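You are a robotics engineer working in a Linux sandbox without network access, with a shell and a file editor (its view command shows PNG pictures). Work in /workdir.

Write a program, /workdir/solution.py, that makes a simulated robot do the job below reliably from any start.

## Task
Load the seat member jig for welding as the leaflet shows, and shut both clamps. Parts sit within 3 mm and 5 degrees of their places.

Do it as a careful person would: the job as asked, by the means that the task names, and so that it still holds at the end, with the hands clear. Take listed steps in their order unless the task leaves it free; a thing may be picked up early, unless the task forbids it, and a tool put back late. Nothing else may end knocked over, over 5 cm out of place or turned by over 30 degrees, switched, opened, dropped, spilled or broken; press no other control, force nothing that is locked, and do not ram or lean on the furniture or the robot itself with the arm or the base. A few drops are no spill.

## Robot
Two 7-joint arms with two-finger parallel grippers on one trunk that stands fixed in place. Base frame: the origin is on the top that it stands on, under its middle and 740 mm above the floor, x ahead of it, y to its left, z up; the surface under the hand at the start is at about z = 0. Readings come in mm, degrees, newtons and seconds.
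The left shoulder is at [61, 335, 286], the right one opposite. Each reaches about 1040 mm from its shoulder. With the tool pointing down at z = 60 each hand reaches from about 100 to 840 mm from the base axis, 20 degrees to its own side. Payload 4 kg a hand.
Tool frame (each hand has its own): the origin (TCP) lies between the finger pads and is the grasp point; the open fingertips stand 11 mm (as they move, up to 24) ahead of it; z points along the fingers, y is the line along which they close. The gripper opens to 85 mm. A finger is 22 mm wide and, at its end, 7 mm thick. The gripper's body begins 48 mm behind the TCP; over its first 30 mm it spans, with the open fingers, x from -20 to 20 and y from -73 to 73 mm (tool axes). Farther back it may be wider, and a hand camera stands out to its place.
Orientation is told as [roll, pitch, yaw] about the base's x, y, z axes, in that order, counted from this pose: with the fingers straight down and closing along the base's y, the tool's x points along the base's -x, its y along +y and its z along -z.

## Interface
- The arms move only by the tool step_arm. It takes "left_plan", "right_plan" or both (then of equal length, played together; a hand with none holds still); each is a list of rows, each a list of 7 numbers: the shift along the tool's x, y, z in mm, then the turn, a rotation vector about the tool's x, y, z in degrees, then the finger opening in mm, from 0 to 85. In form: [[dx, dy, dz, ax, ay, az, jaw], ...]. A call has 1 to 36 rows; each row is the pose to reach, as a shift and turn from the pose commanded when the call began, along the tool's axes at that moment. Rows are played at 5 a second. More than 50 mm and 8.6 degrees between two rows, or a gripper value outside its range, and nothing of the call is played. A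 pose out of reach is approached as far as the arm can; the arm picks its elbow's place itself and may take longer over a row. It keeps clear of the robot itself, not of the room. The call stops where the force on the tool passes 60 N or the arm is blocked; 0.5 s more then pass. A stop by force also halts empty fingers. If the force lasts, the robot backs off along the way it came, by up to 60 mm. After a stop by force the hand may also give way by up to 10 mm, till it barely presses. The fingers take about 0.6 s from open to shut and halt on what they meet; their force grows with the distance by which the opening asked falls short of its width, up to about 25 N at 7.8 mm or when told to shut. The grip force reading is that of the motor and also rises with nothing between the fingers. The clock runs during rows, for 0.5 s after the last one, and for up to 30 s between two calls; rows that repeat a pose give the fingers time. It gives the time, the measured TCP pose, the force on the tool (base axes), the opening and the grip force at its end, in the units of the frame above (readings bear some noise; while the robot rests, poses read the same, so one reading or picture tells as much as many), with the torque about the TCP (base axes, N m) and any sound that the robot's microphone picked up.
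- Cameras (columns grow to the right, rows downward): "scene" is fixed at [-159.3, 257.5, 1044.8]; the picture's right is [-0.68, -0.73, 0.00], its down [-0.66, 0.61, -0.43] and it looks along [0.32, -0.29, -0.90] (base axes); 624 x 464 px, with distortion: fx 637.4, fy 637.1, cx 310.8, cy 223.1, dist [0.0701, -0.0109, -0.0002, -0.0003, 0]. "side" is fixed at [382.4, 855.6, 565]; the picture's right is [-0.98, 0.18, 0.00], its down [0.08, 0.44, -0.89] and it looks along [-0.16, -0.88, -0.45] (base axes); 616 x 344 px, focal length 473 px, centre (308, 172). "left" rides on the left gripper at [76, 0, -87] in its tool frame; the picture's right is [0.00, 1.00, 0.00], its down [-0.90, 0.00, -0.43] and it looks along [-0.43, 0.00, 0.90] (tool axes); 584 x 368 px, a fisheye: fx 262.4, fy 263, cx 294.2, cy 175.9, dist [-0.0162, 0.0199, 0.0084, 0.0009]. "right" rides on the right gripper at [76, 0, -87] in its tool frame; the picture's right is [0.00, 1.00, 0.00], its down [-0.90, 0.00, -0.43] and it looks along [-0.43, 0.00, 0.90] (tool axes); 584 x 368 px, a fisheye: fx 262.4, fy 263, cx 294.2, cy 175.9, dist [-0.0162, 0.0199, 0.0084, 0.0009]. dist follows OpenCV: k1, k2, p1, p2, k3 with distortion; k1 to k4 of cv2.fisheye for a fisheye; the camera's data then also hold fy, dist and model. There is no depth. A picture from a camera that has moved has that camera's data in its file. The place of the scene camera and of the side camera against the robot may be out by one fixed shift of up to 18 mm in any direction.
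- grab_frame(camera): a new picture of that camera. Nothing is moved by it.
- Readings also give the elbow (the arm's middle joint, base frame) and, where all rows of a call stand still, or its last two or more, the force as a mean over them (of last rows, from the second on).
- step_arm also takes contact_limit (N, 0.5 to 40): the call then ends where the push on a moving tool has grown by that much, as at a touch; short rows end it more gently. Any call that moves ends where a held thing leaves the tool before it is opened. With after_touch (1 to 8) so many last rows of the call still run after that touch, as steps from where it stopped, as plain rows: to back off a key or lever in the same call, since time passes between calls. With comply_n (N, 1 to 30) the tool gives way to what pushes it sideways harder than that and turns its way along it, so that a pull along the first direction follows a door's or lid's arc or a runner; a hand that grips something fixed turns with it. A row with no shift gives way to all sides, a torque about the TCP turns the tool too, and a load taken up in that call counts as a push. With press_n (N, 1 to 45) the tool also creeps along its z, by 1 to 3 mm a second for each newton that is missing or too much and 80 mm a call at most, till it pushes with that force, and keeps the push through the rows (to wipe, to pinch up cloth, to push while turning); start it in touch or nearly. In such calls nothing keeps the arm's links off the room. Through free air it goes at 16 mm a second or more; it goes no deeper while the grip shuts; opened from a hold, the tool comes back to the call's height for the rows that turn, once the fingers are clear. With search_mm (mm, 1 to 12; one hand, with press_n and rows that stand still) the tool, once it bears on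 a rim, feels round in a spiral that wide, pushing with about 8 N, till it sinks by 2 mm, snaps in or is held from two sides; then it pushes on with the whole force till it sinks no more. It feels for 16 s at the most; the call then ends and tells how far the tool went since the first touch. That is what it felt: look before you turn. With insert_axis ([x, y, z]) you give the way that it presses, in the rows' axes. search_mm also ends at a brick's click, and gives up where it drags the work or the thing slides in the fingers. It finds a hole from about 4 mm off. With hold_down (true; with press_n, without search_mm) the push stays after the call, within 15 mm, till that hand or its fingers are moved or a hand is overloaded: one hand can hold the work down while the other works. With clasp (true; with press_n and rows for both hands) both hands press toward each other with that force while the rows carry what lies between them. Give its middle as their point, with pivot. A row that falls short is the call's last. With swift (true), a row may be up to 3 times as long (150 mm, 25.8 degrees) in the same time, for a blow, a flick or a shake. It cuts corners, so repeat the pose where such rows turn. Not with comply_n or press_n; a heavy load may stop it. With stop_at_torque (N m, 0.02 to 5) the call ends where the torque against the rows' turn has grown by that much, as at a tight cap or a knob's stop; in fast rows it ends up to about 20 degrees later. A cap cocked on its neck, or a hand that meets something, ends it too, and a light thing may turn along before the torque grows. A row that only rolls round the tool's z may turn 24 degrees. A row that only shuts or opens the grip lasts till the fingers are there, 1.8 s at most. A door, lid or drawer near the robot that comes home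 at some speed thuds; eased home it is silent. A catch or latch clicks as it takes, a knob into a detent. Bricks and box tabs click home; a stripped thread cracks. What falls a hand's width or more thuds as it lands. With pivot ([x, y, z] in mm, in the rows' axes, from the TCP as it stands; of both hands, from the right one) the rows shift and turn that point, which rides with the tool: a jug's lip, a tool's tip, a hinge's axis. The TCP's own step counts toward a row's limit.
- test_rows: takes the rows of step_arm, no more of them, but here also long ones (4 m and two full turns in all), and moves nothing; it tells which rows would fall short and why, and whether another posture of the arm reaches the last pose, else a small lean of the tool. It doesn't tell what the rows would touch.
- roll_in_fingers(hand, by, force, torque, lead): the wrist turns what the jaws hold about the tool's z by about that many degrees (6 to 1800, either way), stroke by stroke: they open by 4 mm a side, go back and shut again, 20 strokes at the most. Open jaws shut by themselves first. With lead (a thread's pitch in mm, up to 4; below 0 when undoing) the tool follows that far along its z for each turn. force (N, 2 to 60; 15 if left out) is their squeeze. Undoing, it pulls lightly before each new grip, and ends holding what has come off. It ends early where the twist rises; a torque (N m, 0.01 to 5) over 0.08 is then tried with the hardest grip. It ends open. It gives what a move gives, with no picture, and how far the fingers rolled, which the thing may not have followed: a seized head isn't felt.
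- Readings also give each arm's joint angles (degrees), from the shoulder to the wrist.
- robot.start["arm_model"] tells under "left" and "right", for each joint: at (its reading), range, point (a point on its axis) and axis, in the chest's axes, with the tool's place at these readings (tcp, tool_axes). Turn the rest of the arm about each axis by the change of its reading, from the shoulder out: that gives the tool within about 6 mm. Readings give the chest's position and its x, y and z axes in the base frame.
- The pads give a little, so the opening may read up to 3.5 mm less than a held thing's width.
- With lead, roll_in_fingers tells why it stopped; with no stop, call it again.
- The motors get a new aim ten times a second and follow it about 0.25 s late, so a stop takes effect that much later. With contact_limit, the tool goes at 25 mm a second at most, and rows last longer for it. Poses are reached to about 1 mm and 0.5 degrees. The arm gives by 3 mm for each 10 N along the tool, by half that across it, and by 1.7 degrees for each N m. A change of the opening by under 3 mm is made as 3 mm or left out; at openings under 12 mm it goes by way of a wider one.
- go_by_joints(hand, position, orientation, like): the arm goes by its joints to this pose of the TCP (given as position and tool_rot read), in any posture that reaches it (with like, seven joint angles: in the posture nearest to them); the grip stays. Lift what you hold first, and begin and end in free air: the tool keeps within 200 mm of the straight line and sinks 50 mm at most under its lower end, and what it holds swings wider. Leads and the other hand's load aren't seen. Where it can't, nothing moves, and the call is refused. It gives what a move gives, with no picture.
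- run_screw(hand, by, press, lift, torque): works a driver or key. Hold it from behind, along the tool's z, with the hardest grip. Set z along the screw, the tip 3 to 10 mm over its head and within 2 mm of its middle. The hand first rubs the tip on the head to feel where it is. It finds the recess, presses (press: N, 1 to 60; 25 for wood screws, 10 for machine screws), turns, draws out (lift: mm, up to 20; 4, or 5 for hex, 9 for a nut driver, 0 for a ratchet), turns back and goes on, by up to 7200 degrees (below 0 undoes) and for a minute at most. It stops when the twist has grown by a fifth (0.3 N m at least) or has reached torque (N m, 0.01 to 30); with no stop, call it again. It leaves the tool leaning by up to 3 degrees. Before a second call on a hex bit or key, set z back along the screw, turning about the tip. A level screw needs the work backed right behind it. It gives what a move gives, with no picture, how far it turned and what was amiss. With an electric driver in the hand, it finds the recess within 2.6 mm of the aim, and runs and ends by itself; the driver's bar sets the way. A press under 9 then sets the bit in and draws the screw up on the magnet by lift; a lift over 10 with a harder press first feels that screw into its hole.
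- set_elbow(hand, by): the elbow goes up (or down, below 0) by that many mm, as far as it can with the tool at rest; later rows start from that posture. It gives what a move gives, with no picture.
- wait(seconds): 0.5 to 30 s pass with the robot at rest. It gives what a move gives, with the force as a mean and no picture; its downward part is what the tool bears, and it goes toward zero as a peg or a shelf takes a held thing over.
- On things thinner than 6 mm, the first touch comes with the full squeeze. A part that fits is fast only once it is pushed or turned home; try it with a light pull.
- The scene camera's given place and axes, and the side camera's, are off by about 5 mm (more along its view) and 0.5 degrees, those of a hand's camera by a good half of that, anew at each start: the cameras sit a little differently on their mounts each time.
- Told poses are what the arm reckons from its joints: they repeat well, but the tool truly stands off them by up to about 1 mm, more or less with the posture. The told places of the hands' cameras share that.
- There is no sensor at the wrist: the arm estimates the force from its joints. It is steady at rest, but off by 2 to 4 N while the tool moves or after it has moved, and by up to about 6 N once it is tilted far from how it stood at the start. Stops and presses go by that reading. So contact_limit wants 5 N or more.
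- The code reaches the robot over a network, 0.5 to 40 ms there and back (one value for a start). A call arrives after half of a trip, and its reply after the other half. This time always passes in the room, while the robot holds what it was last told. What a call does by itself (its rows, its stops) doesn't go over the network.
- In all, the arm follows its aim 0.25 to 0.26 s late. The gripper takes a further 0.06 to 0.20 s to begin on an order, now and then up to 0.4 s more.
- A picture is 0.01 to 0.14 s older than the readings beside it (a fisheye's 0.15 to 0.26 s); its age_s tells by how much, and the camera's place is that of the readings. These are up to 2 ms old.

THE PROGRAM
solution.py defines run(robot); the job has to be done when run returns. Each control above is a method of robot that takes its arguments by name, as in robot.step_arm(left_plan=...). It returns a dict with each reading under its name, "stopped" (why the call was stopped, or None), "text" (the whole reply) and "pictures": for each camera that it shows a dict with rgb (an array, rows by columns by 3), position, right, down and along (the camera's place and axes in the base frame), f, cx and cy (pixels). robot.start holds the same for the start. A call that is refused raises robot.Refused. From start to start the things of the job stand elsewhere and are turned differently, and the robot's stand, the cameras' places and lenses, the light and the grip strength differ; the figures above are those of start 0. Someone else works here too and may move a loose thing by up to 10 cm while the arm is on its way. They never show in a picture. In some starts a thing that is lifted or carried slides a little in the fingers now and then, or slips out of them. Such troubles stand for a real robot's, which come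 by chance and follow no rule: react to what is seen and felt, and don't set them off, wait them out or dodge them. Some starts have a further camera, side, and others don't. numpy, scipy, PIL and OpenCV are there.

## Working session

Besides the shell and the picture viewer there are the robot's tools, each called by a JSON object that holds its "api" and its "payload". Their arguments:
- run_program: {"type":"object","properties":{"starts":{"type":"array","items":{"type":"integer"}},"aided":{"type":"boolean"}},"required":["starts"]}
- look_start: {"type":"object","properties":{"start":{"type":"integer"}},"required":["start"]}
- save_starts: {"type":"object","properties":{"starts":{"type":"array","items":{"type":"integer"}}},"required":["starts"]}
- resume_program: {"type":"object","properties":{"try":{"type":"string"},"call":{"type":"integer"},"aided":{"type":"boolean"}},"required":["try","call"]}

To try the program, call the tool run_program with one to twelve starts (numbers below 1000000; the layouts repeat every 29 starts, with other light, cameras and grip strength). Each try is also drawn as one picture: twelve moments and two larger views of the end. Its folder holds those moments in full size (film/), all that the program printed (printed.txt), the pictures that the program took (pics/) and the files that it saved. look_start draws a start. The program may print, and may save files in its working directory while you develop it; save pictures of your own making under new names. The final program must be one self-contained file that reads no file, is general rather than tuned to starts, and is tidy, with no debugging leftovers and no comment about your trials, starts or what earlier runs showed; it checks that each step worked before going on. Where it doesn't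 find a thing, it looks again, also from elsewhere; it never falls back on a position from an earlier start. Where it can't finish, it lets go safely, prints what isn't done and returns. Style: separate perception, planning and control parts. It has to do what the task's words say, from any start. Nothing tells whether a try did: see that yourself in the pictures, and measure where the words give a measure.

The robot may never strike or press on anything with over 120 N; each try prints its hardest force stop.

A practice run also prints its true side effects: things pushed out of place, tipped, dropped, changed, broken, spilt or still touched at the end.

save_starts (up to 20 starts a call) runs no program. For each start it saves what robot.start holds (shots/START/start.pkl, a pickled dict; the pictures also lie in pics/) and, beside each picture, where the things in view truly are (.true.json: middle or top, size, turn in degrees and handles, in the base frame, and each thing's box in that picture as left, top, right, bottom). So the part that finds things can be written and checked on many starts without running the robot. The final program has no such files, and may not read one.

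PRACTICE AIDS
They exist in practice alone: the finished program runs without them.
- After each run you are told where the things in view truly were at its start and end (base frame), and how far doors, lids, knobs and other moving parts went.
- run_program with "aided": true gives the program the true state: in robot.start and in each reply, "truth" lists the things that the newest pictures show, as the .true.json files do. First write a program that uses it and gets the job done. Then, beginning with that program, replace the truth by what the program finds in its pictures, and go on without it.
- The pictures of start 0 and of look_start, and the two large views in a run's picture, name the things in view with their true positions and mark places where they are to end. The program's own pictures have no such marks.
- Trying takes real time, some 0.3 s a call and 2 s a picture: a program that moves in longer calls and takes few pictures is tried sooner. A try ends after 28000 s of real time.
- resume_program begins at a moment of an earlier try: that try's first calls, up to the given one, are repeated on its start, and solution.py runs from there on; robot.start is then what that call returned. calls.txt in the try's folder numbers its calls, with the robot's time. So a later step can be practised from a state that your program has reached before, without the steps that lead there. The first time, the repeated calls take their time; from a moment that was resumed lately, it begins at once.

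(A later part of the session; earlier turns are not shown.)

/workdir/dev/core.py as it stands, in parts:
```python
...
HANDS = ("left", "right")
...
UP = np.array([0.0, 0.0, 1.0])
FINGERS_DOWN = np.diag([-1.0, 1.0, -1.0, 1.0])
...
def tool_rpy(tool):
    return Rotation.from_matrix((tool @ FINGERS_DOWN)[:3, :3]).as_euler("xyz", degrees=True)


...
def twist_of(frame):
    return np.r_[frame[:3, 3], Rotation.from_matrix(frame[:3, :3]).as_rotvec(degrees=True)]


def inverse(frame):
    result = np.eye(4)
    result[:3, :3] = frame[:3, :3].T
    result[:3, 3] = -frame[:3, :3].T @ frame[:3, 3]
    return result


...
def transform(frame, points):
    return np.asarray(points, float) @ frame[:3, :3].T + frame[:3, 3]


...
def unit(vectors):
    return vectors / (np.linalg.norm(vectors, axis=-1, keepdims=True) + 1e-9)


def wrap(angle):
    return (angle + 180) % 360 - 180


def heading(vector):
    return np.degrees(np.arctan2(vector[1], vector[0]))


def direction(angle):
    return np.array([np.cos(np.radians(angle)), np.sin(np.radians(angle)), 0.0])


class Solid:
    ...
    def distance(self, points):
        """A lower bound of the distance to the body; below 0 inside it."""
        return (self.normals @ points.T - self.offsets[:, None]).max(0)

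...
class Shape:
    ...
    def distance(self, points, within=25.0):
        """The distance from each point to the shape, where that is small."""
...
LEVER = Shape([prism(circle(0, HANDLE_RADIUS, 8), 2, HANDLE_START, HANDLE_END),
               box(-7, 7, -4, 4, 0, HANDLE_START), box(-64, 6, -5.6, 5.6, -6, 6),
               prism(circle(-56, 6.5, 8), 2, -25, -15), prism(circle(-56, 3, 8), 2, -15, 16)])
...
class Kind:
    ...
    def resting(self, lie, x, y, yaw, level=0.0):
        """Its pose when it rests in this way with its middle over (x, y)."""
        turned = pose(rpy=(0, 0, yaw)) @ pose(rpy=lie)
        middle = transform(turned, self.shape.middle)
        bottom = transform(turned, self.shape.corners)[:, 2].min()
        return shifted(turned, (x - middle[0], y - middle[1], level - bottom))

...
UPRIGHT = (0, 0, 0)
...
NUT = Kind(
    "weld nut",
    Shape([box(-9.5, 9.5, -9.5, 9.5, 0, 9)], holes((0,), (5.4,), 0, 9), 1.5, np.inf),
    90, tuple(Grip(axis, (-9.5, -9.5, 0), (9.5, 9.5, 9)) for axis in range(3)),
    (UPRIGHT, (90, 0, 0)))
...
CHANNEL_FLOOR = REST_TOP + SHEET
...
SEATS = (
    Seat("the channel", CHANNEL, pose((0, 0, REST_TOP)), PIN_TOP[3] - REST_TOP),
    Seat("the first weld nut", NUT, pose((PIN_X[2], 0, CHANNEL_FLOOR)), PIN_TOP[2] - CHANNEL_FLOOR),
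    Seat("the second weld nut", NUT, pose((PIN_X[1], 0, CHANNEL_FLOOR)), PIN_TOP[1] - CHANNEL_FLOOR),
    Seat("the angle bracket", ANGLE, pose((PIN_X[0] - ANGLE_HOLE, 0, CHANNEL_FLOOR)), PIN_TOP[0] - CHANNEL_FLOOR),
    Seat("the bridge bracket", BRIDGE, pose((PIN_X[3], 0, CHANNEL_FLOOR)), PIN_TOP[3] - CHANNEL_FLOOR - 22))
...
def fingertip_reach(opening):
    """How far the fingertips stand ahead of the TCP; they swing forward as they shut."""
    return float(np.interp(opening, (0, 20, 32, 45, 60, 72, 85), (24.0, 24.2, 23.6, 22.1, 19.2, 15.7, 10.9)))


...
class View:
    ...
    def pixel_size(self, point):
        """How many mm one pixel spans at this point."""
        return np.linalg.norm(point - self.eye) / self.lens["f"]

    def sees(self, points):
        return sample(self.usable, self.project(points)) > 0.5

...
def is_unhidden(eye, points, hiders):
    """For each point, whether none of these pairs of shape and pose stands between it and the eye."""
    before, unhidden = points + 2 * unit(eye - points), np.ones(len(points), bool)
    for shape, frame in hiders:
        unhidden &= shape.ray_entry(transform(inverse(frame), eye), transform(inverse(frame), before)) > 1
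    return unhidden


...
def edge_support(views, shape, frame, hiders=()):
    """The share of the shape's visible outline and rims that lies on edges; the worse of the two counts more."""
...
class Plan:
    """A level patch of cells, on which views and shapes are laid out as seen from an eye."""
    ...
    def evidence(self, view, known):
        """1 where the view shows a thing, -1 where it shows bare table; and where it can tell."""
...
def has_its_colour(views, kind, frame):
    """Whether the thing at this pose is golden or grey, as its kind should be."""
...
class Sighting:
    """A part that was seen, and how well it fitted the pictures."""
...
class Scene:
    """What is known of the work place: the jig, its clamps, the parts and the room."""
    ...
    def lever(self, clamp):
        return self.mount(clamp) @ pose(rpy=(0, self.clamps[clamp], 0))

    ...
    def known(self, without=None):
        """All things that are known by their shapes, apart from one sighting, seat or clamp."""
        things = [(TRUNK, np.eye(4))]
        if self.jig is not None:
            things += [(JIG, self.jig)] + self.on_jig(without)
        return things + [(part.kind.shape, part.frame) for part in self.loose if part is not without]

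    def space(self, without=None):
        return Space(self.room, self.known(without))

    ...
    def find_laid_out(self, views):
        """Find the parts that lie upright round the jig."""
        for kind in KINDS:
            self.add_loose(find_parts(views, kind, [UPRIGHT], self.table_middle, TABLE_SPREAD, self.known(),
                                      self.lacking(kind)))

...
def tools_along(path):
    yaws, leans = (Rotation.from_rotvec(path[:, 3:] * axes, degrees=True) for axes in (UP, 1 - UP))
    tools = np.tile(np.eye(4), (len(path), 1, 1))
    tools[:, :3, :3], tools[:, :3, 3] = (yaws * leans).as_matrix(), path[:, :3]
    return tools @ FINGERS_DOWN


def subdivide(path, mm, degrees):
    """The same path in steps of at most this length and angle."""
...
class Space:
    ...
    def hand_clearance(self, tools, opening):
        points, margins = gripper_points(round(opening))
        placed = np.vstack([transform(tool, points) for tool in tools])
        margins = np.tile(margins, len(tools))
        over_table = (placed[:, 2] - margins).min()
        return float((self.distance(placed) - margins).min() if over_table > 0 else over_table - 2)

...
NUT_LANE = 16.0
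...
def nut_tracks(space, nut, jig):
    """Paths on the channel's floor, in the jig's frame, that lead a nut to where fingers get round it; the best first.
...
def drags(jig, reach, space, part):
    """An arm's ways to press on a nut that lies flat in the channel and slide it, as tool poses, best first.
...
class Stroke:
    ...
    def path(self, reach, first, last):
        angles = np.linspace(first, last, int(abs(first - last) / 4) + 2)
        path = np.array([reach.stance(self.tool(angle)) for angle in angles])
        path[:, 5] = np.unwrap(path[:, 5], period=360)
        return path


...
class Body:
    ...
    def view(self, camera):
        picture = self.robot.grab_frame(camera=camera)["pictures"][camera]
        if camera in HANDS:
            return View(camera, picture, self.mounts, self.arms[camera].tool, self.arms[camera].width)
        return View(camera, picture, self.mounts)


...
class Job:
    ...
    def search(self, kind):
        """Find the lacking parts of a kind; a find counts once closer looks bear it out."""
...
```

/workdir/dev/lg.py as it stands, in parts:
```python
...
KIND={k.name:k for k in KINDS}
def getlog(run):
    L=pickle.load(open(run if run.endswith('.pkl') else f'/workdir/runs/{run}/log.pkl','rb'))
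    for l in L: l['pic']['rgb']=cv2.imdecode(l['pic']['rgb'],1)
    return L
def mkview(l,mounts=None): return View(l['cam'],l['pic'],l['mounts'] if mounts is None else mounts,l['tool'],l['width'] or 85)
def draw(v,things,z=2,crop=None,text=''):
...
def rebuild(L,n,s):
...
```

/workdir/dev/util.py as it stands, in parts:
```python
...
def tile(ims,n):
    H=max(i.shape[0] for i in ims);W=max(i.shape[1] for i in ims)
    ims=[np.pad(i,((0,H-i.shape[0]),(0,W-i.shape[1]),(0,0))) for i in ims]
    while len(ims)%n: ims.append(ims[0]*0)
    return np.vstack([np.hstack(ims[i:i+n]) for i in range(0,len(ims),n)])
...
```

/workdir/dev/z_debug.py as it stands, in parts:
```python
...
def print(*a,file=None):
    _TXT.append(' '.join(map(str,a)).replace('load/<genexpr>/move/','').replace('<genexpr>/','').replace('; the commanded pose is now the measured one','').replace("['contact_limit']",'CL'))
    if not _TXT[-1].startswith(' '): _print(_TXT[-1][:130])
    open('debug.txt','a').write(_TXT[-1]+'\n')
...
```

View /workdir/pics/a.png

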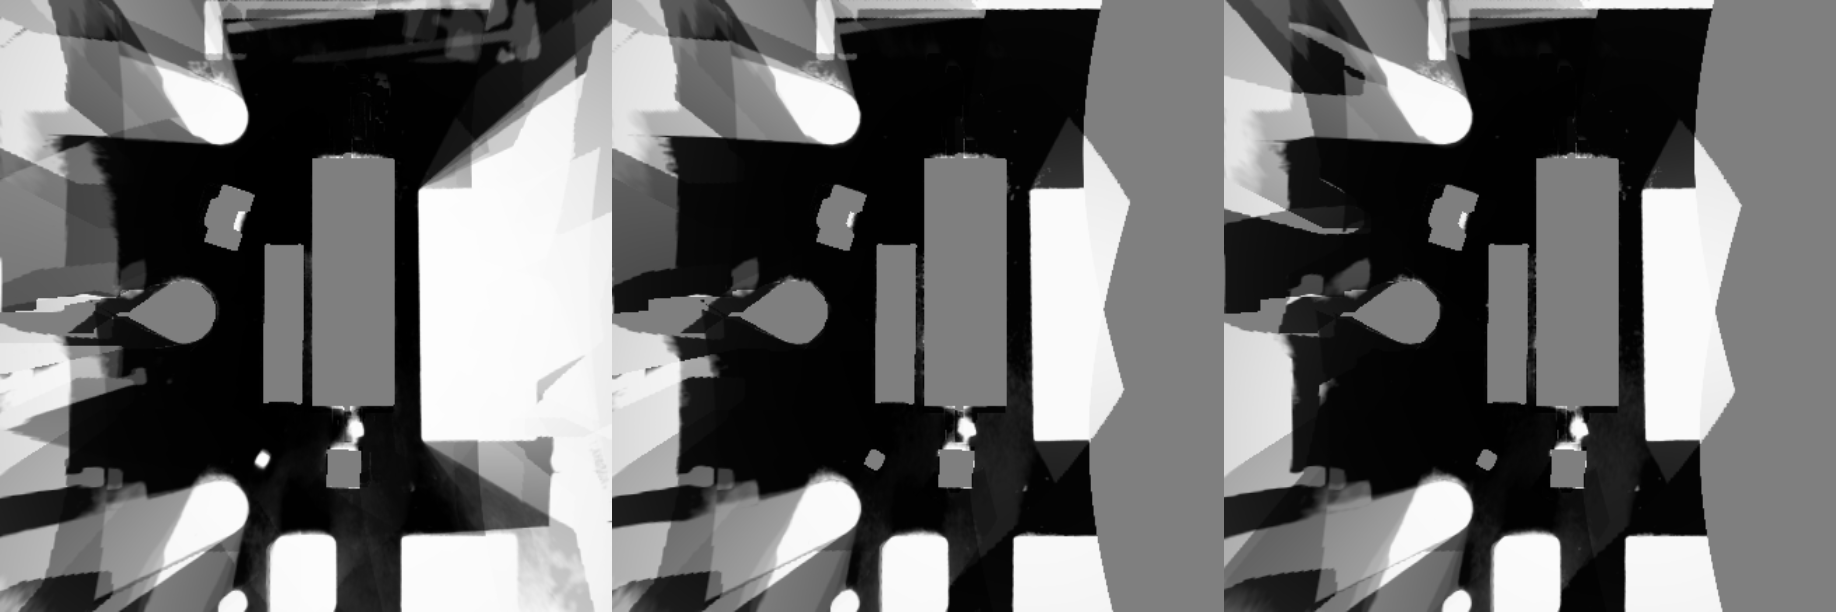

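```bash
cd /workdir; cat > dev/t75.py <<'E'
import re,glob,numpy as np
rows=[]
for f in sorted(glob.glob('/workdir/runs/0*/debug.txt')):
    true=None
    for line in open(f):
        m=re.search(r"finds (\[.*\]) true (.*)$",line)
        if m:
            try: true=eval(m.group(2));finds=eval(m.group(1))
            except Exception: true=None
        m=re.search(r"confirm_find (\(.*\))",line)
        if m and true:
            k,t,p,s=eval(m.group(1));d=min(np.linalg.norm(np.array(p)-np.array(q[0])) for q in true)
            rows.append((k,d<8,s,t,p,f.split('/')[-2],round(d)))
for k in sorted({r[0] for r in rows}):
    T=sorted(r[2] for r in rows if r[0]==k and r[1]);print(k,len(T),'true lowest',T[:12])
    for r in rows:
        if r[0]==k and (not r[1] or r[2]<0.6): print('   ',r)
E
python dev/t75.py; grep -c . runs/022_start203/debug.txt; cut -c1-200 runs/022_start203/debug.txt | grep -v "t=" | head -50; ls runs | grep -E "start(0|29|58|87|116|145|174|203|232|261|290|319)$"
```

```text
angle 37 true lowest [0.55, 0.58, 0.65, 0.67, 0.68, 0.71, 0.72, 0.73, 0.73, 0.73, 0.76, 0.77]
    ('angle', np.True_, 0.55, 145, [-166.0, -127.0, 1.0], '021_start107', 1)
    ('angle', np.True_, 0.58, 22, [-2.0, -87.0, 30.0], '021_start108', 0)
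bridg 35 true lowest [0.52, 0.61, 0.73, 0.74, 0.75, 0.76, 0.76, 0.76, 0.76, 0.76, 0.76, 0.77]
    ('bridg', np.True_, 0.52, 0, [216.0, -81.0, 13.0], '020_start107', 1)
chann 53 true lowest [0.47, 0.55, 0.56, 0.57, 0.57, 0.57, 0.57, 0.58, 0.58, 0.58, 0.58, 0.59]
    ('chann', np.True_, 0.55, 0, [6.0, -167.0, 9.0], '020_start101', 1)
    ('chann', np.True_, 0.58, 180, [60.0, -200.0, 9.0], '021_start111', 1)
    ('chann', np.True_, 0.58, 180, [60.0, -200.0, 8.0], '021_start111', 1)
    ('chann', np.True_, 0.57, 180, [60.0, -200.0, 9.0], '021_start111', 2)
    ('chann', np.True_, 0.58, 180, [59.0, -200.0, 8.0], '021_start111', 2)
    ('chann', np.True_, 0.57, 180, [60.0, -201.0, 9.0], '021_start111', 2)
    ('chann', np.True_, 0.58, 180, [60.0, -200.0, 8.0], '021_start111', 1)
    ('chann', np.True_, 0.57, 180, [59.0, -200.0, 9.0], '021_start111', 2)
    ('chann', np.True_, 0.57, 180, [60.0, -200.0, 9.0], '021_start111', 1)
    ('chann', np.True_, 0.59, 180, [105.0, -129.0, 9.0], '027_start111', 2)
    ('chann', np.True_, 0.56, 0, [0.0, -124.0, 11.0], '033_start133', 1)
    ('chann', np.True_, 0.47, 164, [37.0, -127.0, 17.0], '033_start133', 1)
weld  208 true lowest [0.6, 0.61, 0.61, 0.62, 0.62, 0.62, 0.63, 0.63, 0.63, 0.64, 0.64, 0.64]
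    ('weld ', np.False_, 0.52, 83, [108.0, 124.0, 12.0], '020_start103', 192)
    ('weld ', np.False_, 0.51, 94, [-88.0, 103.0, 12.0], '034_start139', 113)
    ('weld ', np.False_, 0.53, 70, [-176.0, 121.0, 14.0], '034_start140', 203)
    ('weld ', np.False_, 0.49, 90, [-232.0, 141.0, 11.0], '034_start140', 259)
    ('weld ', np.False_, 0.53, 90, [-232.0, 143.0, 11.0], '034_start140', 260)
    ('weld ', np.False_, 0.49, 90, [-434.0, 98.0, 13.0], '034_start140', 426)
    ('weld ', np.False_, 0.53, 89, [-433.0, 93.0, 13.0], '034_start140', 424)
    ('weld ', np.False_, 0.61, 2, [-594.0, -52.0, 7.0], '034_start140', 574)
    ('weld ', np.False_, 0.62, 0, [-594.0, -52.0, 7.0], '034_start140', 574)
    ('weld ', np.False_, 0.59, 0, [-595.0, -52.0, 7.0], '034_start140', 575)
    ('weld ', np.False_, 0.55, 0, [-595.0, -108.0, 6.0], '034_start140', 582)
    ('weld ', np.False_, 0.55, 0, [-596.0, -108.0, 6.0], '034_start140', 583)
    ('weld ', np.False_, 0.53, 0, [-595.0, -108.0, 6.0], '034_start140', 582)
    ('weld ', np.False_, 0.53, 0, [-596.0, -108.0, 5.0], '034_start140', 583)
    ('weld ', np.False_, 0.6, 0, [-595.0, -53.0, 7.0], '034_start140', 575)
    ('weld ', np.False_, 0.61, 0, [-594.0, -53.0, 7.0], '034_start140', 574)
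    ('weld ', np.False_, 0.54, 0, [-595.0, -108.0, 7.0], '034_start140', 582)
    ('weld ', np.False_, 0.51, 96, [-149.0, 142.0, 14.0], '034_start141', 172)
    ('weld ', np.False_, 0.53, 90, [-139.0, 164.0, 9.0], '034_start141', 187)
    ('weld ', np.False_, 0.51, 90, [-139.0, 158.0, 12.0], '034_start141', 182)
    ('weld ', np.False_, 0.45, 60, [-31.0, -80.0, 17.0], '035_start145', 236)
    ('weld ', np.False_, 0.54, 90, [-101.0, -8.0, 47.0], '035_start145', 156)
99
  untangled left [139.1 -23.8 129.4  71.5  18.2  92.7 -13.4] -> [-1.7 18.6  8.3 70.6 -2.5 90.8  2.2]
  #14 loose: [('chann', 0, [-70.0, -117.0, 8.0], 0.75), ('bridg', 0, [108.0, -210.0, 12.0], 0.78), ('angle', 0, [-316.0, -17.0, 21.0], 0.72), ('weld ', 0, [-299.0, -153.0, 5.0], 0.69), ('weld ', 0, [-
  approach channel entry 45 goal tilt 0 right axis 1 skew 0 gap 80.0 [ -0.  -0. -89.] [ -0.  -0. -90.] 3s
  #15 confirm channel [-0.4  0.5  0.  -0.  -0.  -0. ] 0.85
  #16 gripped channel [-0.   0.3 -0.  -0.  -0.  -0.1]  support 0.76
  #17 held channel change [ 0.3 -0.2  1.7  0.  -0.5 -0.1] support 0.8 
  #18 held channel change [ 0.2 -0.   0.5  0.  -0.5  0.1] support 0.79 
  #19 seated channel 0.86 [-0.   0.3  0.2 -0.  -0.3 -0. ] 
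  approach weld nut entry 19 goal tilt 0 right axis 0 skew 0 gap 41.0 [ -0.  -6. 118.] [-0. -6. -0.] 1s
  #20 confirm weld nut [-0.3 -0.3 -0.   0.  -0.   3.9] 0.86
  #21 gripped weld nut [-0.   0.1  0.   0.   0.  -0. ]  support 0.82
  #22 held weld nut change [ 0.1  0.1  0.8 -0.  -0.2  0. ] support 0.82 
  #23 held weld nut change [ 0.1 -0.   0.2  0.  -0.3 -0. ] support 0.76 
  #24 seated weld nut 0.77 [ 0.1  0.3  0.1  0.   0.  -0.6] 
  approach weld nut entry 19 goal tilt 0 NONE 2s
  approach weld nut entry 0 goal tilt 0 left axis 0 skew 45 gap 38.8700576850888 [   0.  -42. -150.] [  0. -42.  90.] 19s
  #25 confirm weld nut [ 0.3 -0.7 -0.  -0.   0.  -0.8] 0.79
  #26 gripped weld nut [ 0.8 -0.1 -0.  -0.   0.  -8.9]  support 0.5
the fingers didn't get hold of the weld nut
  untangled left [-133.4  -24.  -132.2   68.9  -17.5   94.2   17.9] -> [19.8 18.7 -0.8 70.3  0.2 90.8 -0.1]
  #[27, 28] finds [('weld ', 0, [-242.0, -4.0, 5.0], 0.67), ('weld ', 90, [-442.0, 86.0, 10.0], 0.61)] true set()
  #[29, 30, 31] confirm_find ('weld ', 0, [-242.0, -3.0, 5.0], 0.82)
  approach weld nut entry 19 goal tilt 0 NONE 2s
  approach weld nut entry 0 goal tilt 0 right axis 1 skew 18 gap 35.94139670273192 [  0. -42.   6.] [  0. -42.  30.] 10s
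  #32 confirm weld nut [ 0.  -0.8 -0.   0.   0.   1.6] 0.83
  #33 gripped weld nut [-0.9  0.3  0.3 -0.  -0.   9. ]  support 0.5
  unreachable genexpr>/move/deliver/go right [156. 227.  39.   0. -42. 381.] 3 row 2: the arm would meet the robot's body; short by 11.0 mm and 2.0 degrees; another posture of the [ -80.  -50. -164.  
  unreachable genexpr>/move/deliver/go right [156. 227.  39.   0. -42. 381.] 4 row 3: the arm would meet the robot's body; short by 11.0 mm and 1.0 degrees; another posture of the [ -80.  -50. -164.  
  unreachable genexpr>/move/deliver/go right [156. 227.  39.   0. -42. 381.] 5 row 4: the arm would meet the robot's body; short by 27.0 mm and 5.0 degrees; another posture of the [ -80.  -50. -164.  
there is no way for the weld nut
  #34 held weld nut change [-0.3  0.1 -0.6 -0.1 -0.6  0.2] support 0.71 
  unreachable load/recover/set_down/go right [156. 227.  42.  -0. -41. 381.] 3 row 2: the arm would meet the robot's body; short by 5.0 mm and 1.0 degrees; another posture of the  [ -80.  -50. -164.  
  unreachable load/recover/set_down/go right [156. 227.  42.  -0. -41. 381.] 4 row 4: the arm would meet the robot's body; short by 36.0 mm and 5.0 degrees; another posture of the [ -80.  -50. -164.  
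  unreachable load/recover/set_down/go right [156. 227.  42.  -0. -41. 381.] 4 row 4: the arm would meet the robot's body; short by 39.0 mm and 7.0 degrees; another posture of the [ -80.  -50. -164.  
  #35 held weld nut change [-0.   0.1  0.2 -0.   0.7  0.1] support 0.69 
  untangled right [-103.1  -23.9 -131.1   69.3  -17.6   94.2   18. ] -> [51.4 18.5  2.4 70.6 -0.8 90.6  0.9]
  #[36, 37] finds [('weld ', 0, [-280.0, -121.0, 5.0], 0.74)] true set()
  #[38, 39, 40] confirm_find ('weld ', 0, [-280.0, -121.0, 5.0], 0.81)
  approach weld nut entry 19 goal tilt 0 right axis 0 skew 0 gap 41.0 [-0. -0. 23.] [-0.  0. -0.] 1s
  #41 confirm weld nut [ 0.3  0.3 -0.  -0.   0.  -0.7] 0.88
  #42 gripped weld nut [ 0.1 -0.   0.  -0.   0.   0. ]  support 0.87
  #43 held weld nut change [ 0.2 -0.   0.4  0.  -0.5 -0. ] support 0.71 
  #44 held weld nut change [ 0.1 -0.  -0.4  0.  -0.2 -0. ] support 0.78 
  #45 seated weld nut 0.64 [-0.  -0.2 -0.   0.   0.   2.2] 
  approach angle bracket entry 24 goal tilt 0 right axis 0 skew 0 gap 24.7 [  -0.   36. -177.] [  0.  36. 180.] 3s
  #46 confirm angle bracket [-0.8 -0.4 -0.  -0.   0.   0.2] 0.88
  #47 gripped angle bracket [ 0.1 -0.3 -0.  -0.  -0.   0.1]  support 0.89
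  #48 held angle bracket change [ 0.3 -0.1 -0.4  0.   0.1 -0. ] support 0.97 
  #49 held angle bracket change [ 1.1 -0.  -1.4  0.1 -0.3  0. ] support 0.9 
  #50 seated angle bracket 0.75 [-0.2  0.1  0.   0.   0.1  0.6] 
004_start0
007_start0
014_start0
017_start0
018_start0
019_start0
020_start0
022_start203
031_start319
035_start145
```

```bash
cd /workdir; grep -n "INJECTED\|^drag\|confirm_find" runs/035_start140/debug.txt | cut -c1-160 | head -12; cat > dev/t76.py <<'E'
import sys;sys.path.insert(0,'/workdir/dev')
from lg import *
L=getlog('035_start140');n=int(sys.argv[1])
sc,R=rebuild(L,n,140);J=sc.jig
part=[p for p in sc.loose if p.kind is NUT][0];print(transform(inverse(J),part.middle),tool_rpy(inverse(J)@part.frame))
sp=sc.space(part)
tr=list(itertools.islice(nut_tracks(sp,part,J),5));print(len(tr))
for t in tr: print(t[:,[0,1,5]].tolist())
for h in HANDS:
    print(h,next(drags(J,R[h],sp,part),None) is not None)
E
grep -n "finds" runs/035_start140/debug.txt | cut -c1-120 | sed -n 5,14p
```

```text
17:INJECTED drop of weld nut at [-65.   3. 119.]
23:  #[30, 31, 32] confirm_find ('weld ', 90, [-66.0, -14.0, 49.0], 0.69)
35:  #[38, 39, 40] confirm_find ('weld ', 90, [1.0, -139.0, 10.0], 0.77)
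53:  #[50, 51, 52] confirm_find ('weld ', 90, [14.0, -141.0, 9.0], 0.68)
62:  #[57, 58, 59] confirm_find ('weld ', 90, [17.0, -144.0, 9.0], 0.71)
73:  #[65, 66, 67] confirm_find ('weld ', 90, [21.0, -140.0, 10.0], 0.78)
79:INJECTED drop of weld nut at [-23. -24. 120.]
85:  #[78, 79, 80] confirm_find ('weld ', 0, [-25.0, -14.0, 43.0], 0.77)
92:drag ('weld ', 0, [-25.0, -14.0, 43.0], 0.77) -23 False 14s
99:  #[92, 93, 94] confirm_find ('weld ', 0, [-24.0, -14.0, 43.0], 0.78)
106:drag ('weld ', 0, [-24.0, -14.0, 43.0], 0.78) -24 False 11s
113:  #[106, 107, 108] confirm_find ('weld ', 0, [-24.0, -14.0, 43.0], 0.77)
61:  #[55, 56] finds [('weld ', 90, [17.0, -143.0, 9.0], 0.63)] true {((2.0, 0.0, 43.0), 0), ((17.0, -143.0, 10.0), 90)}
72:  #[63, 64] finds [('weld ', 90, [21.0, -140.0, 9.0], 0.74)] true {((2.0, 0.0, 43.0), 0), ((21.0, -140.0, 10.0), 90)}
83:  #[73, 74] finds [] true {((-24.0, -13.0, 43.0), 0), ((3.0, 1.0, 43.0), 0)}
84:  #[73, 74, 75, 76, 77] finds [('weld ', 0, [-25.0, -14.0, 43.0], 0.78), ('weld ', 90, [-20.0, -19.0, 50.0], 0.52)] t
97:  #[87, 88] finds [] true {((-24.0, -13.0, 43.0), 0), ((3.0, 1.0, 43.0), 0)}
98:  #[87, 88, 89, 90, 91] finds [('weld ', 0, [-24.0, -14.0, 43.0], 0.77), ('weld ', 0, [-24.0, -14.0, 51.0], 0.54)] tr
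111:  #[101, 102] finds [] true {((-24.0, -13.0, 43.0), 0), ((3.0, 1.0, 43.0), 0)}
112:  #[101, 102, 103, 104, 105] finds [('weld ', 0, [3.0, -0.0, 43.0], 0.8), ('weld ', 0, [-24.0, -14.0, 43.0], 0.79), 
125:  #[115, 116] finds [] true {((-24.0, -13.0, 43.0), 0), ((3.0, 1.0, 43.0), 0)}
126:  #[115, 116, 117, 118, 119] finds [('weld ', 0, [3.0, -0.0, 43.0], 0.76), ('weld ', 0, [-25.0, -14.0, 43.0], 0.76),
```

```bash
cd /workdir; sed -n 84,100p runs/035_start140/debug.txt | cut -c1-200; python dev/t76.py 81; python dev/t76.py 95
```

```text
  #[73, 74, 75, 76, 77] finds [('weld ', 0, [-25.0, -14.0, 43.0], 0.78), ('weld ', 90, [-20.0, -19.0, 50.0], 0.52)] true {((-24.0, -13.0, 43.0), 0), ((3.0, 1.0, 43.0), 0)}
  #[78, 79, 80] confirm_find ('weld ', 0, [-25.0, -14.0, 43.0], 0.77)
  approach weld nut entry 19 goal tilt 0 4 NONE 2s
  approach weld nut entry 0 goal tilt 0 12 NONE 18s
  approach weld nut entry 0 goal tilt 0 12 NONE 13s
  approach weld nut entry 0 goal tilt 0 12 NONE 13s
  approach weld nut entry 0 goal tilt 0 12 NONE 20s
  approach weld nut entry 0 goal tilt 0 12 NONE 15s
drag ('weld ', 0, [-25.0, -14.0, 43.0], 0.77) -23 False 14s
shove ('weld ', 0, [-25.0, -14.0, 43.0], 0.77) -23 False 1s
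  #84 seated weld nut 0.38 [ 0.  -0.1 -0.   0.  -0.  32.2] true-est [-12.9 -11.8  -0.2] tilt 0
  #85 seated weld nut 0.34 [ 0.1  0.  -0.  -0.  -0.  29. ] true-est [-12.9 -11.8  -0.2] tilt 0
  #86 seated weld nut 0.38 [ 0.  -0.2 -0.  -0.  -0.  32.2] true-est [-12.9 -11.8  -0.2] tilt 0
  #[87, 88] finds [] true {((-24.0, -13.0, 43.0), 0), ((3.0, 1.0, 43.0), 0)}
  #[87, 88, 89, 90, 91] finds [('weld ', 0, [-24.0, -14.0, 43.0], 0.77), ('weld ', 0, [-24.0, -14.0, 51.0], 0.54)] true {((-24.0, -13.0, 43.0), 0), ((3.0, 1.0, 43.0), 0)}
  #[92, 93, 94] confirm_find ('weld ', 0, [-24.0, -14.0, 43.0], 0.78)
  approach weld nut entry 19 goal tilt 0 4 NONE 1s
[-24.54 -13.88  43.22] [180.    -0.   156.79]
0
left False
right False
[-24.3  -14.07  43.33] [-180.     -0.     66.31]
0
left False
right False
```

```bash
cd /workdir; cat >> dev/t76.py <<'E'
nut=part;jig=J;space=sp
x, y, _ = transform(inverse(jig), nut.middle)
yaw, lane = wrap(4 * heading((inverse(jig) @ nut.frame)[:3, 0])) / 4, np.copysign(NUT_LANE, y)
stances = lambda *places: np.array([(x, y, CHANNEL_FLOOR, 0, 0, yaw) for x, y, yaw in places])
body=transform(FINGERS_DOWN, NUT.shape.points + 2 * UP)
for end in range(-120,121,6):
    rs=[]
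    for turn in range(-45,46,15):
        pinches = stances((end, 0, turn), (end, 0, turn + 90)) + (0, 0, fingertip_reach(19) + 3, 0, 0, 0)
        rs.append(max(space.hand_clearance([pinch], 31) for pinch in jig @ tools_along(pinches)))
    if max(rs)>-1: print(end,np.round(rs,1))
for step in (0,-5,5):
    track=stances((x,y,yaw),(x+step,lane,0),(-63,lane,0),(-63,0,45))
    print(np.round([space.distance(transform(frame, body)).min() for frame in jig @ tools_along(subdivide(track, 3, 8))],1))
print(twist_of(inverse(J)@sc.seated[SEATS[0]].frame))
E
python dev/t76.py 81
```

```text
[-24.54 -13.88  43.22] [180.    -0.   156.79]
0
left False
right False
-108 [-0.5 -1.6 -1.7 -1.8 -1.7 -1.6 -0.5]
-102 [ 0.  -0.6 -1.7 -1.8 -1.7 -0.6  0. ]
-96 [ 0.   1.9 -1.7 -1.8 -1.7  1.9  0. ]
-90 [ 0.   1.9 -1.7 -1.8 -1.7  1.9  0. ]
-84 [ 0.   0.7 -0.2 -0.4 -0.2  0.7  0. ]
-66 [-0.  -1.6 -1.7 -1.8 -1.7 -1.6 -0. ]
-60 [-0.  -1.6 -1.7 -1.8 -1.7 -1.6 -0. ]
-48 [-0.  -0.7 -1.7 -1.8 -1.7 -0.7 -0. ]
-42 [-0.   2.1  2.1  2.1  2.1  2.1 -0. ]
-36 [-0.  -0.2 -0.2 -0.2 -0.2  0.2 -0. ]
0 [-0.1 -0.2  1.1  1.6  1.1  0.5 -0.1]
6 [-0.5 -0.6 -0.1  0.7 -0.8 -1.4 -0.5]
36 [-0.2 -1.7 -1.4 -0.2 -1.6 -1.7 -0.2]
42 [-0.9 -0.9 -1.6 -1.8 -1.6 -0.9 -0.9]
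60 [-0.1 -0.7 -1.6 -1.8 -1.6 -0.7 -0.1]
66 [-0.1  2.5  2.5  2.5  2.5  2.5 -0.1]
72 [-0.1  2.5  2.5  2.6  2.5  2.5 -0.1]
78 [-0.1  2.6  2.6  2.6  2.6  2.6 -0.1]
84 [-0.1 -0.7 -1.7 -1.8 -1.7 -0.7 -0.1]
102 [-0.9 -0.9 -1.7 -1.7 -1.7 -0.9 -0.9]
108 [-0.1 -1.7 -1.7 -0.8 -1.7 -1.7 -0.1]
114 [-0.1 -1.7 -1.7 -1.7 -1.7 -1.7 -0.1]
[0.3 0.4 0.7 1.2 1.1 1.2 1.2 1.2 1.2 1.2 1.1 1.2 1.2 1.2 1.2 1.2 1.2 1.6 1.6 1.6 1.6 1.6 1.6]
[ 0.3 -0.6 -0.3  1.2  1.2  1.2  1.2  1.2  1.2  1.1  1.2  1.2  1.2  1.2  1.2  1.2  1.6  1.6  1.6  1.6  1.6  1.6]
[0.3 0.4 0.7 1.2 1.2 1.1 1.2 1.2 1.2 1.2 1.2 1.2 1.1 1.2 1.2 1.2 1.2 1.2 1.2 1.6 1.6 1.6 1.6 1.6 1.6]
[-0.18 -0.39 36.13  0.02  0.23 -0.03]
```

```bash
cd /workdir; grep -n "nudge way\|ended\|^drag\|press_n\|approach.*axis\|fingers\|gripped\|lifting" runs/035_start144/debug.txt | cut -c1-220 | sed -n 5,60p; echo; grep -n "nudge way\|ended\|^drag\|press_n\|approach.*axis\|fingers\|gripped\|lifting\|take/line_to" runs/035_start141/debug.txt | cut -c1-240 | sed -n 8,60p
```

```text
30:  nudge way [(-57.1, 7.7, 71.7, -1), (-63.0, -0.7, 71.7, -43)]
33:  t=376 do/_ld/load/drag/_sh/nudge/act2/drag/_pl left ['press_n'] [280.5  65.6  71.5] [   0.2    0.3 -145.8] F [ 3.8 -0.3  7.8] w 0.0 
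34:  ended [-65.2  -4.6  71.5] -55
35:drag ('weld ', 0, [-57.0, 8.0, 44.0], 0.75) -2 True 3s
49:  nudge way [(-58.7, 4.6, 71.7, -14), (-62.3, 0.0, 71.7, -44)]
52:  t=552 do/_ld/load/drag/_sh/nudge/act2/drag/_pl left ['press_n'] [281.9  64.7  71.6] [   0.5    0.1 -146.6] F [ 4.3 -2.6  6.5] w 0.0 
53:  ended [-64.3  -3.2  71.6] -56
54:drag ('weld ', 0, [-59.0, 5.0, 43.0], 0.76) -15 True 2s
68:  nudge way [(-59.0, 4.3, 71.7, -29), (-62.6, -0.2, 71.7, -60)]
71:  t=724 do/_ld/load/drag/_sh/nudge/act2/drag/_pl left ['press_n'] [282.2  65.2  71.6] [   0.3   -0.1 -162.1] F [ 3.6 -2.9  7.4] w 0.0 
72:  ended [-64.8  -2.9  71.6] -72
73:drag ('weld ', 0, [-59.0, 5.0, 42.0], 0.78) -15 True 1s
87:  nudge way [(-59.0, 4.4, 71.7, -43), (-62.3, -0.0, 71.7, -74)]
90:  t=906 do/_ld/load/drag/_sh/nudge/act2/drag/_pl left ['press_n'] [281.7  64.7  71.6] [   0.5    0.3 -176.7] F [ 2.1 -1.7  9.4] w 0.0 
91:  ended [-64.3  -3.4  71.6] -86
92:drag ('weld ', 0, [-60.0, 4.0, 42.0], 0.76) -14 True 2s
106:  nudge way [(-59.6, 4.2, 71.7, -134), (-63.0, -0.3, 71.7, -164)]
109:  t=1072 do/_ld/load/drag/_sh/nudge/act2/drag/_pl left ['press_n'] [282.1  65.   71.7] [-0.2 -0.1 93.9] F [ 3.6 -2.9  5.9] w 0.0 
110:  ended [-64.6  -3.   71.7] -176
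111:drag ('weld ', 0, [-59.0, 5.0, 43.0], 0.76) -15 True 2s
125:  nudge way [(-59.8, 4.3, 71.7, -149), (-63.3, -0.3, 71.7, 179)]
128:  t=1241 do/_ld/load/drag/_sh/nudge/act2/drag/_pl left ['press_n'] [281.3  65.1  71.7] [-0.4  0.2 77.8] F [ 2.3 -3.2  7.2] w 0.0 
129:  ended [-64.7  -3.8  71.7] 167
130:drag ('weld ', 0, [-59.0, 5.0, 42.0], 0.77) -14 True 2s
139:  approach weld nut entry 0 goal tilt 0 12 right axis 0 skew -27 gap 37.554943454630376 [  0.  -0. -41.] [ -0.  -0. -30.] 8s
142:  #112 gripped weld nut [-0.8  5.   0.   0.  -0.  -9. ] true-est [ 3.7 -1.4  1.5] tilt 1 support 0.41
149:  approach weld nut entry 19 goal tilt 0 4 right axis 0 skew 0 gap 41.0 [ -0.  -0. -22.] [ 0.  0. -0.] 0s
152:  #120 gripped weld nut [-0.   0.1 -0.  -0.  -0.  -0. ] true-est [-0.2  0.7 -0. ] tilt 0 support 0.69
159:  approach weld nut entry 0 goal tilt 0 12 right axis 0 skew 27 gap 47.554943454630376 [ 0. 30. -2.] [ 0. 30. -0.] 4s
162:  #125 gripped weld nut [0. 0. 0. 0. 0. 0.] true-est [-1.4 -0.1  0.5] tilt 0 support 0.6
168:  approach weld nut entry 19 goal tilt 0 4 right axis 0 skew 0 gap 41.0 [  -0.   -0. -179.] [ 0. -0. 90.] 2s
171:  #133 gripped weld nut [-0.1 -0.2  0.  -0.   0.   0. ] true-est [ 0.2 -0.5 -0.3] tilt 0 support 0.74

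21:  t=177 do/_ld/take/line_to/_pl left CL [432.7  88.1  26.2] [-0.1  0.  82. ] F [-0.8  0.8 -0.3] w 40.3 
22:  #25 gripped weld nut [ 0.2 -0.   0.  -0.   0.   0. ] true-est [ 0.3 -0.4  0.5] tilt 0 support 0.76
38:  nudge way [(-58.8, 9.7, 71.7, -128), (-62.9, -0.1, 71.7, -166)]
41:  t=380 do/_ld/load/drag/_sh/nudge/act2/drag/_pl left ['press_n'] [392.3 364.   70.9] [  -0.3    0.3 -133.3] F [-0.4  0.8  8.2] w 0.0 
42:  ended [-64.6  -5.2  70.9] -178
43:drag ('weld ', 0, [-59.0, 10.0, 43.0], 0.64) -7 True 3s
51:  approach weld nut entry 0 goal tilt 0 12 left axis 1 skew -9 gap 33.738333307072004 [ 0.  6. 98.] [ 0.  6. 90.] 5s
53:  t=505 do/_ld/load/rearrange/move/take/line_to/_pl left CL [390.2 370.5  67.9] [ 0.1  5.9 97.8] F [ 1.8 -1.   0.3] w 34.1 
54:  #51 gripped weld nut [-0.3  1.3 -0.  -0.  -0.   9. ] true-est [ 1.5 -0.4  0.3] tilt 0 support 0.36
60:  approach weld nut entry 19 goal tilt 0 4 left axis 0 skew 0 gap 41.0 [  0. -24. 149.] [  0. -24. 135.] 1s
62:  t=579 do/_ld/take/line_to/_pl left CL [195.3 241.9  29. ] [ -0.1 -24.1 150.3] F [ 0.8 -1.6 -0.1] w 41.1 
63:  #59 gripped weld nut [-0.   0.2  0.   0.  -0.   0. ] true-est [ 0.4 -0.1  0.5] tilt 1 support 0.78
69:  approach weld nut entry 19 goal tilt 0 4 left axis 0 skew 0 gap 41.0 [ -0.   0. 168.] [  0.   0. 135.] 0s
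71:  t=613 do/_ld/take/line_to/_pl left CL [491.7 270.   25.1] [ -0.1   0.1 169. ] F [ 0.7 -0.3 -0.4] w 41.1 
72:  #64 gripped weld nut [ 0.1  0.3  0.   0.   0.  -0. ] true-est [ 0.9 -0.6  1.2] tilt 0 support 0.67
73:  t=618 do/_ld/take/line_to/_pl left [] [491.5 270.6  80. ] [ -0.1   0.2 169. ] F [-0.3 -0.4 -0.2] w 0.0 stopped in row 7 (left hand): the held thing left the tool
74:lifting the weld nut was stopped
77:  approach weld nut entry 19 goal tilt 0 4 left axis 1 skew 0 gap 41.0 [  0.  -0. 165.] [  0.   0. 135.] 1s
79:  t=670 do/_ld/take/line_to/_pl left CL [484.2 251.2  25.2] [ -0.3   0.1 165.5] F [ 0.7  0.4 -0.3] w 40.8 
80:  #71 gripped weld nut [ 0.2 -0.   0.   0.   0.  -0. ] true-est [ 0.8 -0.5  1. ] tilt 180 support 0.71
81:  t=675 do/_ld/take/line_to/_pl left [] [484.6 251.5  84.7] [  0.1   0.  165.9] F [-0.6 -2.6 -2.5] w 0.0 stopped in row 8 (left hand): the held thing left the tool
82:lifting the weld nut was stopped
85:  approach weld nut entry 19 goal tilt 0 4 left axis 0 skew 0 gap 41.0 [  0.   0. 133.] [  0.   0. 135.] 1s
87:  t=726 do/_ld/take/line_to/_pl left CL [444.3 262.7  25.9] [  0.    0.1 132.9] F [ 0.1  0.5 -1.1] w 40.8 
88:  #78 gripped weld nut [ 0.1  0.  -0.  -0.   0.   0. ] true-est [ 0.8 -0.4  0.8] tilt 180 support 0.78
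104:  nudge way [(-20.5, 5.2, 71.7, -163), (-20.4, 16.0, 71.7, 179), (-62.9, 16.3, 71.7, 179), (-63.0, 0.3, 71.7, 134)]
107:  t=910 do/_ld/load/drag/_sh/nudge/act2/drag/_pl left ['press_n'] [387.9 371.2  71.1] [  -0.5    0.1 -170.6] F [0.1 1.8 6.2] w 0.0 
108:  t=912 do/_ld/load/drag/_sh/nudge/act2/drag/_pl left ['press_n'] [392.5 365.6  71.2] [ -0.7  -0.4 167.6] F [-3.9  2.7  6.8] w 0.0 
109:  ended [-63.3  -4.3  71.2] 122
110:drag ('weld ', 0, [-21.0, 5.0, 43.0], 0.62) 17 True 9s
118:  approach weld nut entry 0 goal tilt 0 12 left axis 1 skew -9 gap 33.738333307072004 [ -0.  12. 100.] [-0. 12. 90.] 5s
120:  t=1040 do/_ld/load/rearrange/move/take/line_to/_pl left CL [390.2 371.5  68.5] [ -0.1  12.1 100.9] F [-0.7 -0.8  0.2] w 34.1 
121:  #104 gripped weld nut NONE true-est [0.6 0.3 0.2] tilt 179 support 0.34
122:the fingers didn't get hold of the weld nut
130:  approach weld nut entry 0 goal tilt 0 12 left axis 0 skew -9 gap 33.738333307072004 [  0.  -6. -88.] [   0.   -6. -120.] 4s
132:  t=1160 do/_ld/load/rearrange/move/take/line_to/_pl left CL [390.1 370.1  67.2] [  0.1  -5.8 -88.3] F [-0.3 -0.2 -0.8] w 34.3 
133:  #117 gripped weld nut [-1.  -1.3 -0.1 -0.   0.  -8.8] true-est [-0.4  0.3  1.5] tilt 178 support 0.35
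139:  approach weld nut entry 19 goal tilt 0 4 left axis 1 skew 0 gap 41.0 [  -0.   -0. -113.] [ -0.  -0. -45.] 1s
141:  t=1230 do/_ld/take/line_to/_pl left CL [490.8 271.9  25.4] [  -0.1   -0.2 -113.1] F [ 0.5 -1.7 -1.4] w 41.1 
142:  #125 gripped weld nut [-0.6 -0.   0.  -0.  -0.   0. ] true-est [-0.1  1.4  1. ] tilt 180 support 0.79
158:drag ('weld ', 90, [-60.0, -13.0, 46.0], 0.61) -38 False 0s
160:  nudge way [(-55.6, -31.6, 77.9, 105), (-61.1, -11.4, 77.9, 105)]
163:  ended [-60.4 -14.4  77.6] 105
173:  approach weld nut entry 0 goal tilt 90 9 left axis 2 skew -36 gap 24.571220220006786 [  -0.  -36. -156.] [-0. 54. 60.] 1s
175:  t=1494 do/_ld/load/rearrange/move/take/line_to/_pl left CL [400.5 375.9  65.5] [   0.1  -35.9 -157. ] F [ 1.1 -0.3  1.2] w 24.7 
176:  #151 gripped weld nut [-0.  15.8 -0.9  9.  -0.   0. ] true-est [-16.2  -6.2   1. ] tilt 91 support 0.49
184:  approach weld nut entry 0 goal tilt 90 11 left axis 2 skew 0 gap 31.0 [   0.  -42. -158.] [-0. 48. 60.] 0s
186:  t=1576 do/_ld/load/rearrange/move/take/line_to/_pl left CL [540.6 308.8  26.6] [  -0.1  -41.8 -156.8] F [ 0.6 -0.8 -0.7] w 30.7 
187:  #159 gripped weld nut [-0.  -4.9  0.  -0.   0.   0. ] true-est [4.9 1.7 2.1] tilt 90 support 0.73
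194:  approach weld nut entry 0 goal tilt 0 36 left axis 1 skew -36 gap 48.53924268668099 [ -0. -36. 110.] [ 0. 54. 60.] 1s
196:  t=1654 do/_ld/load/rearrange/move/take/line_to/_pl left CL [530.3 289.5  26.6] [ -0.1 -35.9 110.9] F [-0.9 -2.4  0.5] w 49.1 
197:  #167 gripped weld nut [ 0.  -2.4  5.  -9.  -0.   0. ] true-est [-5.2 12.2  1.6] tilt 90 support 0.41
198:the fingers didn't get hold of the weld nut
```

```bash
cd /workdir; ls runs/*/log.pkl | wc -l; ls runs | tr '\n' ' ' | cut -c1-3000; cat > dev/t77.py <<'E'
import sys;sys.path.insert(0,'/workdir/dev')
from lg import *
import glob
old_best=best_views
def new_best(views, point, known, count):
    ring = np.array([direction(angle) for angle in range(0, 360, 45)])
    def merit(view):
        shown = is_unhidden(view.eye, point + 9 * ring, known).mean() * view.sees(point + 25 * ring).mean()
        return (shown * unit(view.eye - point)[2]) ** 2 / view.pixel_size(point)
    merits = np.array([merit(view) for view in views])
    return [views[k] for k in np.argsort(-merits)[:count] if merits[k] > 0.3 * merits.max()]
for run in sys.argv[1:]:
    L=getlog(run);ns=[n for n,l in enumerate(L) if 'take_stock' in l['tag'] and l['cam'] in HANDS]
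    ref=L[ns[-1]+1];views=[mkview(L[n],ref['mounts']) for n in ns];out=[]
    for best_views in (old_best,new_best):
        sc=Scene();sc.jig=ref['jig'];sc.find_laid_out(views);out.append(sc.loose)
    s=[]
    for p in out[1]:
        q=min(out[0],key=lambda q:np.linalg.norm(q.middle-p.middle));d=np.linalg.norm(q.middle-p.middle)
        s.append(f'{p.kind.name[:3]} {q.score:.2f}>{p.score:.2f}'+(f' d={d:.1f}' if d>0.8 else ''))
    print(run,len(out[0]),len(out[1]),' | '.join(s),flush=True)
E
time python dev/t77.py 035_start145 022_start203
```

```text
144
004_start0 005_start1 006_start1 007_start0 007_start1 008_start12 008_start13 008_start2 008_start21 008_start25 008_start28 008_start3 008_start4 009_start1 010_start1 011_start13 011_start2 012_start3 012_start5 012_start6 012_start7 012_start8 012_start9 013_start1 013_start10 013_start11 013_start12 013_start14 013_start15 013_start16 013_start17 013_start18 013_start2 013_start4 013_start7 014_start0 014_start19 014_start2 014_start20 014_start21 014_start22 014_start23 014_start24 014_start25 014_start26 014_start27 014_start28 015_start30 015_start33 015_start34 015_start37 015_start38 015_start39 015_start41 015_start44 015_start45 015_start47 015_start48 015_start52 016_start30 017_start0 017_start10 017_start20 017_start21 017_start28 017_start33 018_start0 019_start0 020_start0 020_start101 020_start102 020_start103 020_start104 020_start105 020_start106 020_start107 020_start108 020_start109 021_start101 021_start102 021_start103 021_start107 021_start108 021_start109 021_start110 021_start111 022_start200 022_start201 022_start202 022_start203 022_start204 022_start205 022_start206 022_start207 022_start208 022_start209 022_start210 022_start211 023_start111 024_start111 025_start111 026_start101 026_start102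 026_start103 026_start104 026_start105 026_start106 026_start107 026_start108 026_start109 026_start110 026_start111 026_start112 027_start103 027_start105 027_start107 027_start108 027_start111 027_start112 028_start112 029_start120 029_start121 029_start124 029_start125 030_start299 030_start300 030_start301 030_start302 030_start303 030_start304 030_start305 030_start306 030_start307 030_start308 030_start309 030_start310 031_start311 031_start312 031_start313 031_start314 031_start315 031_start316 031_start317 031_start318 031_start319 031_start320 031_start321 031_start322 032_start315 032_start321 032_start322 033_start130 033_start131 033_start132 033_start133 033_start134 033_start135 033_start136 033_start137 034_start138 034_start139 034_start140 034_start141 035_start140 035_start141 035_start142 035_start143 035_start144 035_start145 
035_start145 4 4 cha 0.83>0.83 | bri 0.79>0.79 | ang 0.70>0.70 | wel 0.72>0.72
022_start203 5 5 cha 0.75>0.75 | bri 0.78>0.78 | ang 0.72>0.72 | wel 0.69>0.69 | wel 0.66>0.66
real	0m25.258s
user	0m25.041s
sys	0m0.510s
```

```bash
cd /workdir; cat > dev/t78.py <<'E'
import sys;sys.path.insert(0,'/workdir/dev')
from lg import *
L=getlog('035_start145');ns=[n for n,l in enumerate(L) if 'take_stock' in l['tag'] and l['cam'] in HANDS]
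ref=L[15];views=[mkview(L[n],ref['mounts']) for n in ns]
for v,n in zip(views,ns): v.n=n
sc=Scene();sc.jig=J=ref['jig'];sc.loose=[Sighting(KIND[k],f,1) for k,f in ref['loose'] if k!='weld nut'];known=sc.known()
p=transform(J,(-250,8,4.5));ring = np.array([direction(angle) for angle in range(0, 360, 45)])
true=NUT.resting(UPRIGHT,293,199,75)
ims=[]
for v in views:
    if v.sees(p[None])[0]:
        print(v.n,is_unhidden(v.eye,p+9*ring,known).mean(),v.sees(p+25*ring).mean(),round(unit(v.eye-p)[2],2),round(v.pixel_size(p),2),round(edge_support([v],NUT.shape,true,known),2),has_its_colour([v],NUT,true))
        ims.append(draw(v,[(NUT.shape,true),(LEVER,sc.lever('red'))],6,(p,170,130),f'#{v.n}'))
        ims.append(cv2.cvtColor(cv2.resize(np.uint8(127+127*Plan(p,40,1,4.5).evidence(v,known)[0]),(340,260),interpolation=0),cv2.COLOR_GRAY2BGR))
cv2.imwrite('/workdir/pics/a.png',tile(ims,4))
E
python dev/t78.py
```

```text
1 1.0 1.0 0.9 1.77 0.74 True
2 0.5 1.0 0.91 1.63 0.59 False
3 0.375 1.0 0.84 1.87 0.75 False
4 1.0 1.0 0.96 1.61 0.63 True
8 0.5 1.0 0.73 1.47 0.67 True
9 0.375 0.625 0.83 1.87 0.78 False
11 1.0 1.0 0.65 2.4 0.73 True
14 0.375 1.0 0.77 1.43 0.75 True
```

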